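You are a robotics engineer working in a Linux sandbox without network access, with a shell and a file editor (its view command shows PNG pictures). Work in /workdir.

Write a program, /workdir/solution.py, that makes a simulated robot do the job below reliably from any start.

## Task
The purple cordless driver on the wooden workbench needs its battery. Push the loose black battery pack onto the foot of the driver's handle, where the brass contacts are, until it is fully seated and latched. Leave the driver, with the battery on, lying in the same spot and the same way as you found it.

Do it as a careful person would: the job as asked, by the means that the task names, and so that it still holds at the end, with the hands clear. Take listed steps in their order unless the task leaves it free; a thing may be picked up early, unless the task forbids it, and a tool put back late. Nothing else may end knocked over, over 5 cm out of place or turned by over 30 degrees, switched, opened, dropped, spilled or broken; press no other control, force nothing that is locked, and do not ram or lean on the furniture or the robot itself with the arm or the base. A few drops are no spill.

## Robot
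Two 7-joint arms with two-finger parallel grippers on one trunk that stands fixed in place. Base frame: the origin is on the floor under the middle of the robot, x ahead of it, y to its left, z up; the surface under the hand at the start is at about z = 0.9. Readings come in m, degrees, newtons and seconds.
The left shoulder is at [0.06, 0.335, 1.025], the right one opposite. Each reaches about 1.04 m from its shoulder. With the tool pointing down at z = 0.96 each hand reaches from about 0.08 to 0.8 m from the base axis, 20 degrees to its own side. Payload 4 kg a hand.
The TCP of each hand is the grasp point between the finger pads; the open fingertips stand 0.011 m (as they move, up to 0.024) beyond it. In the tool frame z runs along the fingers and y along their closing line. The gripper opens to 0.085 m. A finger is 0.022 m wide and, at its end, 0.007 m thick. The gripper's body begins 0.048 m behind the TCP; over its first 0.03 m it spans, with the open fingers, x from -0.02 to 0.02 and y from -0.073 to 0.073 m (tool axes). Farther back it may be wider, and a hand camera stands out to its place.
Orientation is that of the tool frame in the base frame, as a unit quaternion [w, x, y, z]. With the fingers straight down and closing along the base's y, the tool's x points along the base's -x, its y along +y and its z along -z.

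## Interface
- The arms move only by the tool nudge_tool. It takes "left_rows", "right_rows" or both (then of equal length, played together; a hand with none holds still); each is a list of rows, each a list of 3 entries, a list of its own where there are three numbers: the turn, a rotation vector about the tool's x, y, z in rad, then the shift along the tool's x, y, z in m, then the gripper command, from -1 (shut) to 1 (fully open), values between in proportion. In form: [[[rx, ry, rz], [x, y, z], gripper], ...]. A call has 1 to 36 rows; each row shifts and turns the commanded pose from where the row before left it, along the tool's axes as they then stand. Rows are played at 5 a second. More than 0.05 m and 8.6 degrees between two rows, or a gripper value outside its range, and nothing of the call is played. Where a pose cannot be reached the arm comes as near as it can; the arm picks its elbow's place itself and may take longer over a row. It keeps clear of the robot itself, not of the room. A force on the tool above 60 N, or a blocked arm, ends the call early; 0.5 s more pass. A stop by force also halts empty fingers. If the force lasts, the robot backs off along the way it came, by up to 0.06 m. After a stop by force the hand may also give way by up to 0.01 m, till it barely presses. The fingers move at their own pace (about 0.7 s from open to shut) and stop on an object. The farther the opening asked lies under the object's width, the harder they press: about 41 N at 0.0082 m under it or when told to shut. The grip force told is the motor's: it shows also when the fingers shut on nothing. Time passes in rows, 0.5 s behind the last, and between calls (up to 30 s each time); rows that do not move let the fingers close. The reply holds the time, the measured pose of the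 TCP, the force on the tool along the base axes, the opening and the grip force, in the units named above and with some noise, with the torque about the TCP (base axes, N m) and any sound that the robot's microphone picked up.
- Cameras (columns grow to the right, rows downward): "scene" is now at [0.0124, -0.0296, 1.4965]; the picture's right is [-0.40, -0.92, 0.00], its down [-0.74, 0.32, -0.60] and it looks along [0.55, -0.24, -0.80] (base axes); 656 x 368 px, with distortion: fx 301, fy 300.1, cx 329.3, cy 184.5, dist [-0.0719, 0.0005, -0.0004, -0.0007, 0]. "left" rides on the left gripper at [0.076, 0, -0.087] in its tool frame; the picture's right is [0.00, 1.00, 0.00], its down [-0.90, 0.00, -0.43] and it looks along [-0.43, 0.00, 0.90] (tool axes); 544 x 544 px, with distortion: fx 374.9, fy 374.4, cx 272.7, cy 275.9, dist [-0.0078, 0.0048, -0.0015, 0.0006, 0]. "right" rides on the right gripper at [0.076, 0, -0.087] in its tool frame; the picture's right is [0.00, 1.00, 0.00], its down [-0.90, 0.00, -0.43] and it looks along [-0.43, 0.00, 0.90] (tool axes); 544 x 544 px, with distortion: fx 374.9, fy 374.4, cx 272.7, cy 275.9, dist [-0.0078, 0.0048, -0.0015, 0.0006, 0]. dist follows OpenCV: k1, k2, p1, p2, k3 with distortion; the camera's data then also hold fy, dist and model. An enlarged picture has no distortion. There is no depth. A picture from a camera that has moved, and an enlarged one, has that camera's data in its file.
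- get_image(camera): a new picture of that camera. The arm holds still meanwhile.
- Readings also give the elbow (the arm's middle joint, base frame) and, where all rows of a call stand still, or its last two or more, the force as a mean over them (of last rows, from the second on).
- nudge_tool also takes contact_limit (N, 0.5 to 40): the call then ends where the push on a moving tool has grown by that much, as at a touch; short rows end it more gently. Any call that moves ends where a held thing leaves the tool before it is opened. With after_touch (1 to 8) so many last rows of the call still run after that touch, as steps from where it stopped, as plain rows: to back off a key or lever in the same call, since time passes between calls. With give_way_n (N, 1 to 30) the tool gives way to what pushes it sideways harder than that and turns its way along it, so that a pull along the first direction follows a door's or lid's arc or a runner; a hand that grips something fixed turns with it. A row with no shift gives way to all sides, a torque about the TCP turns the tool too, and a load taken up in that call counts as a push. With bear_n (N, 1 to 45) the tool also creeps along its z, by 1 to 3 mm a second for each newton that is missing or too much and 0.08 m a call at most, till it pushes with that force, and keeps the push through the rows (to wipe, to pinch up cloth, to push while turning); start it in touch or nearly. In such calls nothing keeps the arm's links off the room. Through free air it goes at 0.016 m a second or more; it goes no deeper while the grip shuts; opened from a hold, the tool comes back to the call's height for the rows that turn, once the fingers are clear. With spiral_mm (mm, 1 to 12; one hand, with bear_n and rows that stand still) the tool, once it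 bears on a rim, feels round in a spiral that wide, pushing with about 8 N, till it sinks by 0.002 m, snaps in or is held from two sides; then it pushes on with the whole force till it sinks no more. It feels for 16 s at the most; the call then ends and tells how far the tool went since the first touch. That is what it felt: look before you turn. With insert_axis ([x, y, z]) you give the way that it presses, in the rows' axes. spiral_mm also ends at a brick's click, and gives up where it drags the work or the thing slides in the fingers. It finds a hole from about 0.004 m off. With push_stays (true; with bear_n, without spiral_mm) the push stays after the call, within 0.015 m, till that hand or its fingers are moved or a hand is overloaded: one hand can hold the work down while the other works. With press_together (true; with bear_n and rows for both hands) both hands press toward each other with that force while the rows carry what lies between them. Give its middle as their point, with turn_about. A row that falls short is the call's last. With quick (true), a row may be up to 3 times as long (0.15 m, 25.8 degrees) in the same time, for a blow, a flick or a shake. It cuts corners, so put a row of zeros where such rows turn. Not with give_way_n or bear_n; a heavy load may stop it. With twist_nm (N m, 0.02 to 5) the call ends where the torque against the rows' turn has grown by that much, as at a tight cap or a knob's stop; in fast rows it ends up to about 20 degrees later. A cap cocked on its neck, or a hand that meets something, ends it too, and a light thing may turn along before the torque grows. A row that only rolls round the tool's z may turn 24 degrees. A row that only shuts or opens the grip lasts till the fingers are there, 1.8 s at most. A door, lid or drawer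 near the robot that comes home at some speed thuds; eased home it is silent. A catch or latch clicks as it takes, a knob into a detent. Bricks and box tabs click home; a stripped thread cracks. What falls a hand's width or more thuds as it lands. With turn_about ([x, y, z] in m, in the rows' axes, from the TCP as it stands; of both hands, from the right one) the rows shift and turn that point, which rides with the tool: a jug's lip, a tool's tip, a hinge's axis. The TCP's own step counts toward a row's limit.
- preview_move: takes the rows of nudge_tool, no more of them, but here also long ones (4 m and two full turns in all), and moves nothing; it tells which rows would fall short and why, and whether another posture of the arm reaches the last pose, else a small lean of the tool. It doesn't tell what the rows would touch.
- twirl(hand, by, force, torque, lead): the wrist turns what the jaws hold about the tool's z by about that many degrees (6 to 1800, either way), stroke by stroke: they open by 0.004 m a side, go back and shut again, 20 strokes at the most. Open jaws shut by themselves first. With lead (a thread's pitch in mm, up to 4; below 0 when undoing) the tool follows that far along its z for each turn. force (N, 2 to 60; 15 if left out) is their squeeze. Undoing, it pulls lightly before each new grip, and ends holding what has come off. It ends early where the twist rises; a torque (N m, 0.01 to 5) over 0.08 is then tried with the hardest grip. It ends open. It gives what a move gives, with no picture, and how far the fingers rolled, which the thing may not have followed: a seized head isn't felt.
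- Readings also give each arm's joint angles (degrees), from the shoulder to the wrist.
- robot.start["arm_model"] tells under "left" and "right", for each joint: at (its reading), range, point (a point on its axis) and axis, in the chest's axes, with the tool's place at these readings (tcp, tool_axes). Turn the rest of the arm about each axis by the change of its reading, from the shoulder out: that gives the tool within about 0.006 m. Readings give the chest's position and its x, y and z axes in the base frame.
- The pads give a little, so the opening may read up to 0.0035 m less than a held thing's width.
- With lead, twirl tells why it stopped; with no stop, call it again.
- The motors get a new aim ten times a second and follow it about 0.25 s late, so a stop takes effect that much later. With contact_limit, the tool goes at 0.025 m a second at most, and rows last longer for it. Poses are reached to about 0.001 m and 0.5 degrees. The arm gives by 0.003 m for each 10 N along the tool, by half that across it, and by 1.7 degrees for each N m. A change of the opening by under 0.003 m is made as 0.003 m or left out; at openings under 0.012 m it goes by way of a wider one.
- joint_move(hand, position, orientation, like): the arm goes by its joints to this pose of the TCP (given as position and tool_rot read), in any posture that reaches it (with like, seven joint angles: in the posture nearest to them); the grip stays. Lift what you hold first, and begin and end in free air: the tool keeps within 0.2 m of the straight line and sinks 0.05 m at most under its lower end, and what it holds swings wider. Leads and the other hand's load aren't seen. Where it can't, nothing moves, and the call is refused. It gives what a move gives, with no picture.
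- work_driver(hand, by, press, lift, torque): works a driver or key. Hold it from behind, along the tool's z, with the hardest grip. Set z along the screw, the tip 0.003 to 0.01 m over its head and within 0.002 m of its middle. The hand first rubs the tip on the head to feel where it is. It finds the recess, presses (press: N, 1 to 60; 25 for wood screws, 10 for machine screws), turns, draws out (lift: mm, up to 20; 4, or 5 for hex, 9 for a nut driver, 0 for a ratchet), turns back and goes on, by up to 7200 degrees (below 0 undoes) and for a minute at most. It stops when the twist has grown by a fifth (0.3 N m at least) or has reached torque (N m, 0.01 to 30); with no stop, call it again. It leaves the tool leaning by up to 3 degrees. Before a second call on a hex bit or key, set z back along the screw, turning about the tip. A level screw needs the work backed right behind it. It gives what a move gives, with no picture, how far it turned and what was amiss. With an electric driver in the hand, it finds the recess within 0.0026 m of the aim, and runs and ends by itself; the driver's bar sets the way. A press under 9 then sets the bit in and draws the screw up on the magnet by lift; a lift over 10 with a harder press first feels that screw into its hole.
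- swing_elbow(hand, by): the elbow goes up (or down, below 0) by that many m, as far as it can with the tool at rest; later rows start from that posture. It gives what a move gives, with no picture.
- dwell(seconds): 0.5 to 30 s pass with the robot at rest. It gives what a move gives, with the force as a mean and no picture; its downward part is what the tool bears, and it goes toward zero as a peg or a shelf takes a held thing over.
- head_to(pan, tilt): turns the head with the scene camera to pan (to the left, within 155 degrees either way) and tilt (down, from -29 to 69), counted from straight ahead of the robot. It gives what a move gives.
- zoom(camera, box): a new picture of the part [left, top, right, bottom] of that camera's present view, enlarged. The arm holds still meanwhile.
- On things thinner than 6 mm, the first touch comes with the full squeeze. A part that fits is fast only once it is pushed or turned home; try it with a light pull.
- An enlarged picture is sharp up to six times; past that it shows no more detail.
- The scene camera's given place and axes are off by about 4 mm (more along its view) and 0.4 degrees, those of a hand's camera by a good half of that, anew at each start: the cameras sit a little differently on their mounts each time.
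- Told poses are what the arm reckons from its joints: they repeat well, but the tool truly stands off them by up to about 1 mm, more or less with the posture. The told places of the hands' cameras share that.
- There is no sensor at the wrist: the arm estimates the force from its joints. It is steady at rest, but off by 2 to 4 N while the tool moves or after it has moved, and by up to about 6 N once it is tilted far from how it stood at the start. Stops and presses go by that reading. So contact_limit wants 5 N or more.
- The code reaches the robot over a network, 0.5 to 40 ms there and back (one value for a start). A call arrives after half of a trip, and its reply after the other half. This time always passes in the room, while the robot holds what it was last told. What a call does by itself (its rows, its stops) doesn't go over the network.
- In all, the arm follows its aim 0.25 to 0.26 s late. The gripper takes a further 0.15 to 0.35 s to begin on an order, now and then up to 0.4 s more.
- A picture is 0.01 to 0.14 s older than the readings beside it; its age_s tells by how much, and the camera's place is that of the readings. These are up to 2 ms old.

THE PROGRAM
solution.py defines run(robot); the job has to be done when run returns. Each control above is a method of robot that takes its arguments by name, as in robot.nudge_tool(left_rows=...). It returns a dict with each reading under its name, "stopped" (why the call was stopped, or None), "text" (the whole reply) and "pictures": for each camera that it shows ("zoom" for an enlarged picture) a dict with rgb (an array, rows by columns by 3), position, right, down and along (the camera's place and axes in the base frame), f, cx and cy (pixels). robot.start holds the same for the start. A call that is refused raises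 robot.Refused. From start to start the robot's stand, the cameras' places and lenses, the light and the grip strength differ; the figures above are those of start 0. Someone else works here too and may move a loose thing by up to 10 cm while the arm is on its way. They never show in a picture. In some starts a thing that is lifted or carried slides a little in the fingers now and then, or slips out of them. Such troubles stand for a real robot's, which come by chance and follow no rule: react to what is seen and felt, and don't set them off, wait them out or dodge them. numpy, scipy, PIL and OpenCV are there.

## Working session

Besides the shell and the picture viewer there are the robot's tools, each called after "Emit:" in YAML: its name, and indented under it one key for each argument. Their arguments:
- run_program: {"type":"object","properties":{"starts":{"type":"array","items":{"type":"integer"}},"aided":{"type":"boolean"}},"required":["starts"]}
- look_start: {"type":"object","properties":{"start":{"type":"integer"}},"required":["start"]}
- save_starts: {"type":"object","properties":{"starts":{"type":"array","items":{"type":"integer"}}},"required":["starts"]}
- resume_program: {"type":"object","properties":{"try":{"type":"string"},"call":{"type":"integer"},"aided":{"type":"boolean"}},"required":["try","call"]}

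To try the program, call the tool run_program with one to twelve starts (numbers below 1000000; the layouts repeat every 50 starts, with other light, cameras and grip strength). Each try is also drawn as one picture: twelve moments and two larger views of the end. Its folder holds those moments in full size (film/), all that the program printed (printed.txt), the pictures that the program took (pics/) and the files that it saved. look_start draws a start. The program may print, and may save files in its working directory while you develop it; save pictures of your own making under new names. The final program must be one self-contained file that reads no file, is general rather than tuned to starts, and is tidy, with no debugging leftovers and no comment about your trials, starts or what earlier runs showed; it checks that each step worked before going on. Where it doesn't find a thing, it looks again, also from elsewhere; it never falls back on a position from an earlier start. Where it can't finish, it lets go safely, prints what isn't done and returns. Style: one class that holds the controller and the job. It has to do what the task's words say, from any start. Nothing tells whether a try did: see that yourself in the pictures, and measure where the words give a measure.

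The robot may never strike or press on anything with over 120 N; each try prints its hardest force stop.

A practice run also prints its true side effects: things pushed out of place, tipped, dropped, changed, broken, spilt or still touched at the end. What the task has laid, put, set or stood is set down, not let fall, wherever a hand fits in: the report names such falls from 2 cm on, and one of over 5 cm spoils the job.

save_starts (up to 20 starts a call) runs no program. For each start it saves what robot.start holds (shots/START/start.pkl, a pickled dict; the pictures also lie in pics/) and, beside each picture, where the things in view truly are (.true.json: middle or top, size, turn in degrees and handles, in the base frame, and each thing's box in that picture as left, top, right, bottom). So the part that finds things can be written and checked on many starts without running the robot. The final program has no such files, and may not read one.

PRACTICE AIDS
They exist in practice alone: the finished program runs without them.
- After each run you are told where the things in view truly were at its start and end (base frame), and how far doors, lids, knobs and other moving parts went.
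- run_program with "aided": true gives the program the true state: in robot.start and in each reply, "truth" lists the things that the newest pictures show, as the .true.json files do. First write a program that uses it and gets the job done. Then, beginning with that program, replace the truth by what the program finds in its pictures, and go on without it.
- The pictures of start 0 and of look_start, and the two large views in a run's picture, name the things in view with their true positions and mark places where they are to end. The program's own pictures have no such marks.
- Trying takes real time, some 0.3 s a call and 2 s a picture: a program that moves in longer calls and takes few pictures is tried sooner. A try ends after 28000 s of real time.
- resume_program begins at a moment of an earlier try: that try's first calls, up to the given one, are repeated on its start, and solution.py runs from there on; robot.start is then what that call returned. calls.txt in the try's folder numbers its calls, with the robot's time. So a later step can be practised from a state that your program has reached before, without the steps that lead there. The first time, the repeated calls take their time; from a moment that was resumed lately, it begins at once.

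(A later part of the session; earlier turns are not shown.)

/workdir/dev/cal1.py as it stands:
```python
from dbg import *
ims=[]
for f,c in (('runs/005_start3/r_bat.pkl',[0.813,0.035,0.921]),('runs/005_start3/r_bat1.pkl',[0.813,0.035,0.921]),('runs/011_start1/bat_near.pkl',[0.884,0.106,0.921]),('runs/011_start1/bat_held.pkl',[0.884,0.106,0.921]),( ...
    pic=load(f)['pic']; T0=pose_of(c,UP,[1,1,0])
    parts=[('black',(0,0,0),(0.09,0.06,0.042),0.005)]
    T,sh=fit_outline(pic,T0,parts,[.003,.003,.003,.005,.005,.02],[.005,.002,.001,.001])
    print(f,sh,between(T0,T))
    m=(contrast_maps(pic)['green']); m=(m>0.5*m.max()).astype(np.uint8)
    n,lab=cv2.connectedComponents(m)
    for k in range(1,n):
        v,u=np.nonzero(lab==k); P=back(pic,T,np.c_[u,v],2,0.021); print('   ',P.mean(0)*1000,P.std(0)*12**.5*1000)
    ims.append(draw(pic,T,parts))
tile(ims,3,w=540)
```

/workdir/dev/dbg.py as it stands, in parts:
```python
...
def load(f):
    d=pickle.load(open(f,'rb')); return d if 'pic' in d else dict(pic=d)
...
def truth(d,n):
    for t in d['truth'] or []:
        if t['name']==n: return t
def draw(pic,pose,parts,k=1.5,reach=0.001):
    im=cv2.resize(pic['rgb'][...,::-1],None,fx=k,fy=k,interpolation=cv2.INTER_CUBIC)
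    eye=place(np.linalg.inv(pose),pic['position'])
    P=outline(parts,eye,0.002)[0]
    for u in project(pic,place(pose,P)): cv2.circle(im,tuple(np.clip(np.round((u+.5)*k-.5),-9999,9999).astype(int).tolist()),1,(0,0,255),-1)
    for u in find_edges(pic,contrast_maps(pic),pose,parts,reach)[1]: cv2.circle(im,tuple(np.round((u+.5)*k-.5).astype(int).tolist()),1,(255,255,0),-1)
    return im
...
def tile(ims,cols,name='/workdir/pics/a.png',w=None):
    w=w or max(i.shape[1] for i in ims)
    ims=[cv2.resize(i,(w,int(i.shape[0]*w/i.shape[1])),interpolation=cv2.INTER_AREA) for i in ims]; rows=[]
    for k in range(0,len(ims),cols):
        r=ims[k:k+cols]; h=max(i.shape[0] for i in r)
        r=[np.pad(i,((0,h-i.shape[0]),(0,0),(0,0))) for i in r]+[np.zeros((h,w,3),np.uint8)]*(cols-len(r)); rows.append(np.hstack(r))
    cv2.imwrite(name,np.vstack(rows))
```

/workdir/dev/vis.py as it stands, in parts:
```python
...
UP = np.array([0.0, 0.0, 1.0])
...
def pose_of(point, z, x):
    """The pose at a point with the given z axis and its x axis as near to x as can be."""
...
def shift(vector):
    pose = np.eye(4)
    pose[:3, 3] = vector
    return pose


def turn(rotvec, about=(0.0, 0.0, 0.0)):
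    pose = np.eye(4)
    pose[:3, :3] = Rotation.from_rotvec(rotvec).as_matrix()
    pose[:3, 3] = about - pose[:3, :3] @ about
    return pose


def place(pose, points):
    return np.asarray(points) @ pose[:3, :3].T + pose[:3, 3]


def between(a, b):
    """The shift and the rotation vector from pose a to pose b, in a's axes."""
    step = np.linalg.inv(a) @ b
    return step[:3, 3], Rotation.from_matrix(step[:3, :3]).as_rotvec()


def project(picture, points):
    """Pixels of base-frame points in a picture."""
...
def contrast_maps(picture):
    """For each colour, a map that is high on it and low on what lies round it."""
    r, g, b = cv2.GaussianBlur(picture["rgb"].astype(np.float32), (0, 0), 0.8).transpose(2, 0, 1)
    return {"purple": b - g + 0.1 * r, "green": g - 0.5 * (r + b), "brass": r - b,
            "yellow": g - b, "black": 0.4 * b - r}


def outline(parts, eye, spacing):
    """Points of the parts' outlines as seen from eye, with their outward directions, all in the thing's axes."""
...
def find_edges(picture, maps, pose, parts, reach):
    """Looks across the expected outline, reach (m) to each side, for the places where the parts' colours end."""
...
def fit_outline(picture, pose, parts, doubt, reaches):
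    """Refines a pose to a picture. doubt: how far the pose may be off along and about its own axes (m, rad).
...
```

View /workdir/pics/a.png

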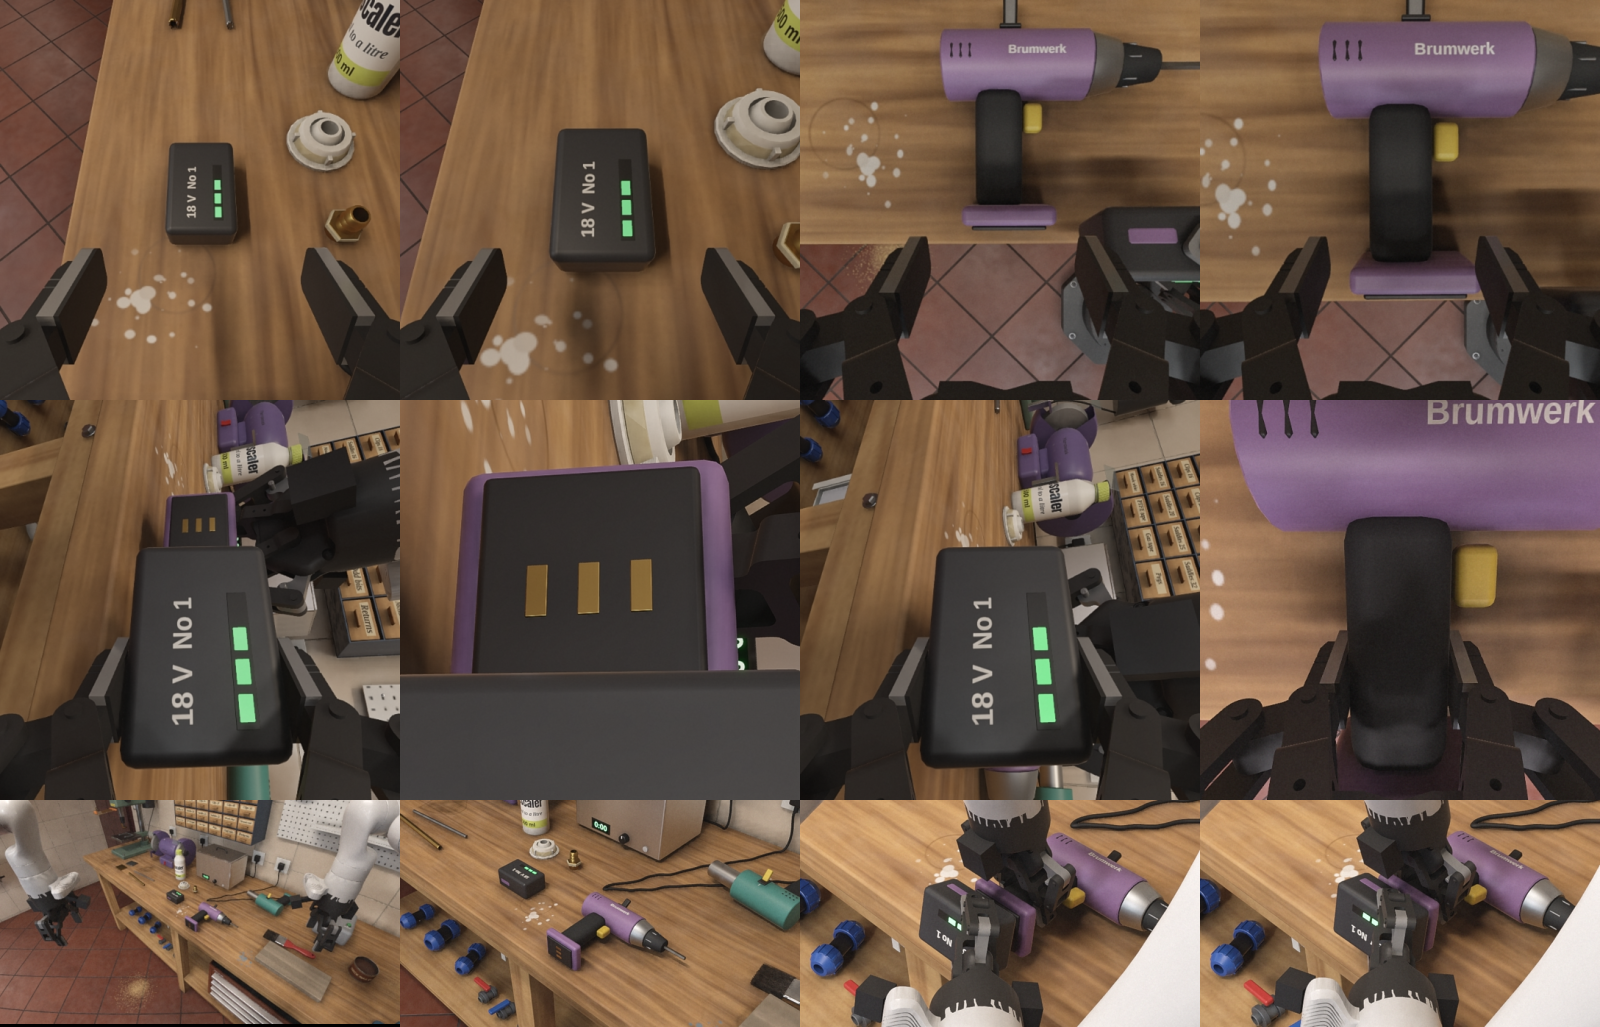

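```bash
cd /workdir; sed -i 's/tile(ims,3,w=540)/tile(ims,3,w=420)/' dev/cal1.py; python3 dev/cal1.py
```

```text
runs/005_start3/r_bat.pkl 0.80625 (array([ 0.0045, -0.0001,  0.0033]), array([ 0.0053, -0.0054, -0.0009]))
    [ -1.986  -14.3767  21.    ] [9.5132 5.3913 0.    ]
    [-14.7851 -14.3743  21.    ] [9.5049 5.5006 0.    ]
    [-27.5139 -14.3942  21.    ] [9.2939 5.4466 0.    ]
runs/005_start3/r_bat1.pkl 0.8125 (array([ 0.002 , -0.0009,  0.0019]), array([-0.0014, -0.0094, -0.001 ]))
    [ -2.3371 -14.5389  21.    ] [9.4985 5.4981 0.    ]
    [-15.0837 -14.5655  21.    ] [9.5165 5.5276 0.    ]
    [-27.8446 -14.6038  21.    ] [9.4362 5.5788 0.    ]
runs/011_start1/bat_near.pkl 0.8125 (array([ 0.0005, -0.0012,  0.0005]), array([-0.0007, -0.0072, -0.0006]))
    [ 155.0212 -157.2747   21.    ] [3.0978 1.3023 0.    ]
    [ 151.7716 -157.1067   21.    ] [0.004  1.0542 0.    ]
    [ -1.9172 -14.5875  21.    ] [10.0023  5.6194  0.    ]
    [-14.4754 -14.6344  21.    ] [9.5204 5.6737 0.    ]
    [-27.6964 -14.639   21.    ] [9.8214 5.501  0.    ]
runs/011_start1/bat_held.pkl 0.625 (array([-0.0007, -0.0018,  0.0022]), array([-0.0015, -0.0001,  0.0097]))
    [ -2.2544 -14.1596  21.    ] [9.3325 5.3579 0.    ]
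    [-15.0743 -14.0754  21.    ] [9.189  5.4279 0.    ]
    [-27.6381 -14.0663  21.    ] [9.2021 5.3288 0.    ]
runs/011_start2/bat_held.pkl 0.828125 (array([ 0.0038,  0.0009, -0.0017]), array([0.0028, 0.0024, 0.01  ]))
    [ -2.1054 -14.2158  21.    ] [9.2176 5.3758 0.    ]
    [-14.6667 -14.2031  21.    ] [9.4666 5.3811 0.    ]
    [-27.4357 -14.1706  21.    ] [9.5138 5.3161 0.    ]
runs/011_start2/bat_near.pkl 0.81875 (array([ 0.0043,  0.0001, -0.0038]), array([ 0.0012, -0.0017,  0.0004]))
    [ -1.8588 -14.6414  21.    ] [9.8239 5.58   0.    ]
    [-14.6989 -14.6942  21.    ] [9.6256 5.5653 0.    ]
    [-27.3634 -14.766   21.    ] [9.7666 5.4029 0.    ]
```

```bash
cd /workdir; cat > dev/bundle.py <<'EOF'
from dbg import *
def bundle(views,make,par,sig,reaches=(.003,.0015,.001,.0007,.0007)):
    names=list(par); x0=np.array([par[n] for n in names]); sg=np.array([sig.get(n,0.002) for n in names]); x=x0.copy()
    poses=[v[1] for v in views]; maps=[contrast_maps(v[0]) for v in views]
    st=np.zeros((len(views),6))
    P=lambda k,s: views[k][1]@shift(s[:3]*np.array(views[k][2][:3]))@turn(s[3:]*np.array(views[k][2][3:]))
    for it,reach in enumerate(reaches):
        parts=make(dict(zip(names,x))); obs=[]
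        for k,v in enumerate(views):
            T=P(k,st[k]); eye=place(np.linalg.inv(T),v[0]['position'])
            for j,part in enumerate(parts):
                if len(v)>3 and j not in v[3]: continue
                pts,px,nr,_,sc,_=find_edges(v[0],maps[k],T,[part],reach)
                if not len(pts): continue
                ap,out,_,_=outline([part],eye,0.002)
                idx=[np.argmin(np.linalg.norm(ap-p,axis=1)) for p in pts]; o=out[idx]
                core=np.maximum(np.array(part[2])/2-part[3],0)
                u=(pts-part[1]-part[3]*o)/np.maximum(core,1e-9)*(core>1e-6)
                obs.append((k,j,u,o,px,nr,max(0.6,0.1*reach*sc),sc))
        def res(z,raw=False):
            parts=make(dict(zip(names,x0+z[:len(x0)]*sg))); s=z[len(x0):].reshape(-1,6); Ts=[P(k,s[k]) for k in range(len(views))]; out=[]
            for k,j,u,o,px,nr,nz,sc in obs:
                _,c,size,r=parts[j]; p=c+u*np.maximum(np.array(size)/2-r,0)+r*o
                m=np.sum((project(views[k][0],place(Ts[k],p))-px)*nr,1)
                out.append(m if raw else np.sign(m)*np.sqrt(np.log1p((m/nz)**2)))
            return out if raw else np.concatenate(out+[z])
        z=least_squares(res,np.r_[(x-x0)/sg,st.ravel()],max_nfev=12).x
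        x=x0+z[:len(x0)]*sg; st=z[len(x0):].reshape(-1,6)
    print({n:round(v*1000,2) for n,v in zip(names,x.tolist())})
    r=res(z,True)
    for k in range(len(views)):
        m=np.concatenate([a for a,o in zip(r,obs) if o[0]==k]); d=between(views[k][1],P(k,st[k]))
        print(k,len(m),'med px %.2f'%np.median(np.abs(m)),(d[0]*1000).round(1),np.degrees(d[1]).round(2))
    return make(dict(zip(names,x))),[P(k,st[k]) for k in range(len(views))]
EOF
cat > dev/cal2.py <<'EOF'
from bundle import *
views=[]
for f,c in (('runs/005_start3/r_bat.pkl',[0.813,0.035,0.921]),('runs/005_start3/r_bat1.pkl',[0.813,0.035,0.921]),('runs/011_start1/bat_near.pkl',[0.884,0.106,0.921]),('runs/007_start0/r_held.pkl',[0.813,0.106,0.921]),('runs/011_start2/bat_held.pkl',[0.884,0.035,0.921]),('runs/011_start2/bat_near.pkl',[0.884,0.035,0.921]),('runs/004_start0/s_bat.pkl',[0.813,0.106,0.921]),('runs/011_start1/bat_far.pkl',[0.884,0.106,0.921])):
    pic=load(f)['pic']; T0=pose_of(c,UP,[1,1,0])
    T,_=fit_outline(pic,T0,[('black',(0,0,0),(0.09,0.06,0.042),0.005)],[.005,.005,.003,1e-4,1e-4,.02],[.008,.004,.002])
    views.append((pic,T,[.003,.003,.003,.006,.006,.01]))
def make(p): return [('black',np.zeros(3),(0.09,0.06,0.042),p['r'])]+[('green',np.array([p['x']+k*p['pitch'],p['y'],p['z']]),(p['l'],p['w'],0),0) for k in(-1,0,1)]
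parts,T=bundle(views,make,dict(r=.005,x=-.0148,y=-.0144,z=.0213,pitch=.0127,l=.0094,w=.0054),dict(z=.0005))
ims=[draw(v[0],t,parts) for v,t in zip(views,T)]
D=np.array([0.592,-0.0795,0.928]); views=[]
def dp(D): return pose_of(D,[1,-1,0],[-1,-1,0])
def make(p): return [('brass',np.array([-.0595,k*p['pitch'],-.0855]),(p['cl'],p['cw'],0),0) for k in(-1,0,1)]+[
  ('plate',np.array([p['px'],0,p['pz']+.004]),(p['pl'],p['pw'],.008),p['pr']),
  ('purple',np.array([p['fx'],0,p['fz']]),(p['fl'],p['fw'],p['ft']),p['fr']),
  ('purple',np.array([p['hx'],0,p['hz']]),(p['hl']+.056,.056,.056),.028),
  ('black',np.array([p['gx'],0,-.018]),(p['gw'],p['gt'],.09),p['gr']),
  ('yellow',np.array([p['tx'],0,p['tz']]),(p['tl'],p['tw'],p['th']),.004)]
par=dict(pitch=.01,cl=.012,cw=.004,px=-.0595,pz=-.085,pl=.06,pw=.044,pr=.0015,fx=-.0595,fz=-.074,fl=.076,fw=.056,ft=.016,fr=.005,hx=-.052,hz=.0545,hl=.11,gx=-.066,gw=.04,gt=.034,gr=.01,tx=-.037,tz=.006,tl=.016,tw=.018,th=.024)
for f,D in (('runs/004_start0/l_top.pkl',D),('runs/004_start0/l_foot.pkl',D),('runs/004_start0/l_foot_full.pkl',D),('runs/004_start0/s_foot.pkl',D),('runs/007_start0/l_0.pkl',D),('runs/011_start1/drv_far.pkl',[.663,-.0795,.928]),('runs/011_start1/drv_near.pkl',[.663,-.0795,.928]),('runs/011_start2/drv_far.pkl',[.663,-.15,.928])):
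    pic=load(f)['pic']; T,sh=fit_outline(pic,dp(D),make(par),[.005,.005,.005,1e-4,.01,1e-4],[.008,.005,.003]); print(sh)
    views.append((pic,T,[.003,.003,.003,.006,.006,.006]))
for f in ('runs/011_start1/foot_z.pkl','runs/011_start2/foot_z.pkl'):
    d=load(f); t=truth(d,'cordless driver'); pic=d['pic']
    T0=dp(t['centre'])@turn([np.radians(-(90-t['tilt'])),0,0]); 
    if place(T0,[0,0,-.1])[2]<t['centre'][2]: T0=dp(t['centre'])@turn([np.radians((90-t['tilt'])),0,0])
    T,sh=fit_outline(pic,T0,make(par)[:5],[.005,.005,.005,.01,.01,.01],[.005,.003,.002]); print(sh)
    views.append((pic,T,[.003,.003,.003,.01,.01,.01],range(5)))
parts,T=bundle(views,make,par,dict(fw=.0003,hl=1e-5,gw=.001,hx=1e-5))
ims=[ims[1],ims[6]]+[draw(v[0],t,parts) for v,t in zip(views,T)]
tile([ims[k] for k in (0,1,2,3,5,8,10,11)],4,w=420)
EOF
sed -i 's/"yellow": g - b, "black": 0.4 \* b - r}/"yellow": g - b, "black": 0.4 * b - r, "plate": g - 2 * b}/' dev/vis.py; time python3 dev/cal2.py
```

```text
{'r': 5.39, 'x': -14.82, 'y': -14.3, 'z': 21.92, 'pitch': 12.62, 'l': 9.46, 'w': 5.51}
0 186 med px 0.23 [-0.1  0.1  0.3] [ 0.28 -0.66  0.  ]
1 144 med px 0.21 [-0.1  0.   0.3] [ 0.12 -0.65 -0.08]
2 193 med px 0.24 [-0.3 -0.   0.5] [ 0.14 -0.63  0.02]
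3 131 med px 0.17 [-0.2 -0.1  0.7] [-0.08 -0.38 -0.01]
4 155 med px 0.30 [-0.   0.   0.3] [-0.31  0.18 -0.05]
5 188 med px 0.17 [-0.2  0.   0.5] [ 0.37 -0.17  0.05]
6 198 med px 0.44 [-1.   0.8  1.2] [ 0.03 -1.14  0.61]
7 195 med px 0.30 [-0.5 -0.1  0.9] [-0.24 -0.35  0.05]
0.3803088803088803
0.3667953667953668
0.640926640926641
0.38223938223938225
0.4126984126984127
0.5119047619047619
0.3611111111111111
0.5337301587301587
0.635036496350365
0.5620437956204379
{'pitch': 10.09, 'cl': 12.16, 'cw': 4.15, 'px': -59.61, 'pz': -87.71, 'pl': 60.34, 'pw': 44.24, 'pr': 3.94, 'fx': -59.6, 'fz': -73.25, 'fl': 74.99, 'fw': 56.33, 'ft': 16.18, 'fr': 5.27, 'hx': -52.0, 'hz': 56.06, 'hl': 110.0, 'gx': -67.69, 'gw': 39.96, 'gt': 28.58, 'gr': 10.27, 'tx': -38.37, 'tz': 10.09, 'tl': 15.37, 'tw': 14.63, 'th': 23.28}
0 327 med px 0.29 [ 0.2  1.1 -0.1] [-0.17 -0.19 -0.13]
1 224 med px 0.16 [ 0.8 -1.  -1.9] [-0.3   0.31 -0.23]
2 391 med px 0.33 [ 0.6 -0.6 -1.2] [-0.52  0.21 -0.24]
3 339 med px 0.32 [-4.9  4.2  3.6] [ 0.18 -1.   -0.3 ]
4 308 med px 0.16 [ 1.4  0.9 -1.3] [-0.04  0.28 -0.22]
5 339 med px 0.15 [ 1.4  0.8 -1.1] [-0.35  0.22 -0.08]
6 298 med px 0.16 [ 1.3  0.8 -1.2] [ 0.26  0.17 -0.25]
7 329 med px 0.17 [ 1.5  0.7 -1.1] [-0.19  0.29 -0.27]
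8 176 med px 0.11 [-3.3  0.3  2.5] [-0.11 -1.6   0.04]
9 154 med px 0.11 [-3.3  0.5  2.7] [-0.13 -1.7   0.14]
real	0m21.917s
user	0m31.221s
sys	0m0.247s
```

```bash
cd /workdir; python3 - <<'EOF'
s=open('dev/cal2.py').read()
s=s.replace("dict(fw=.0003,hl=1e-5,gw=.001,hx=1e-5)","dict(fw=1e-5,hl=1e-5,gw=1e-5,hx=1e-5,pitch=1e-6,pl=1e-4,pw=1e-4,pr=2e-5,pz=2e-4,px=1e-5,fx=1e-5)")
s=s.replace("views.append((pic,T,[.003,.003,.003,.006,.006,.006]))","views.append((pic,T,[.003,.003,.003,.003,.003,.003]))")
s=s.replace("    views.append((pic,T,[.003,.003,.003,.01,.01,.01],range(5)))","    print(np.degrees(between(T0,T)[1])); views.append((pic,T,[.003,.003,.003,.01,.01,.01],range(5)))")
s=s.replace("[.005,.005,.005,1e-4,.01,1e-4]","[.005,.005,.005,1e-4,1e-4,1e-4]")
s=s.replace("tile([ims[k] for k in (0,1,2,3,5,8,10,11)],4,w=420)","tile([ims[k] for k in (1,3,5,8,10,11)],3,w=500)")
open('dev/cal2.py','w').write(s)
EOF
python3 dev/cal2.py | tail -15
```

```text
0.635036496350365
[0.4038 1.1572 0.0185]
0.5620437956204379
[0.447  1.4292 0.3672]
{'pitch': 10.0, 'cl': 12.14, 'cw': 4.14, 'px': -59.5, 'pz': -85.24, 'pl': 59.83, 'pw': 43.96, 'pr': 1.52, 'fx': -59.5, 'fz': -73.23, 'fl': 74.94, 'fw': 56.0, 'ft': 16.09, 'fr': 4.92, 'hx': -52.0, 'hz': 56.24, 'hl': 110.0, 'gx': -67.6, 'gw': 40.0, 'gt': 28.96, 'gr': 10.4, 'tx': -38.25, 'tz': 10.21, 'tl': 15.4, 'tw': 14.68, 'th': 23.29}
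0 365 med px 0.26 [-0.   1.5  0.1] [-0.13 -0.23 -0.06]
1 255 med px 0.24 [-0.2  0.5  0.4] [-0.31 -0.29 -0.2 ]
2 413 med px 0.26 [ 0.1 -0.4 -0.9] [-0.39 -0.16 -0.15]
3 336 med px 0.67 [-9.6 10.4  6.9] [ 0.27  0.11 -0.25]
4 310 med px 0.16 [ 1.1  1.3 -1. ] [ 0.03 -0.19 -0.11]
5 365 med px 0.17 [ 1.1  1.3 -0.6] [-0.19 -0.26 -0.08]
6 304 med px 0.17 [ 1.   1.1 -1. ] [ 0.26 -0.21 -0.18]
7 355 med px 0.22 [ 1.3  1.2 -0.8] [-0.05 -0.09 -0.19]
8 193 med px 0.15 [-1.9  0.2  1.2] [-0.11 -1.32  0.06]
9 174 med px 0.16 [-2.1  0.3  1.4] [-0.12 -1.4   0.12]
```

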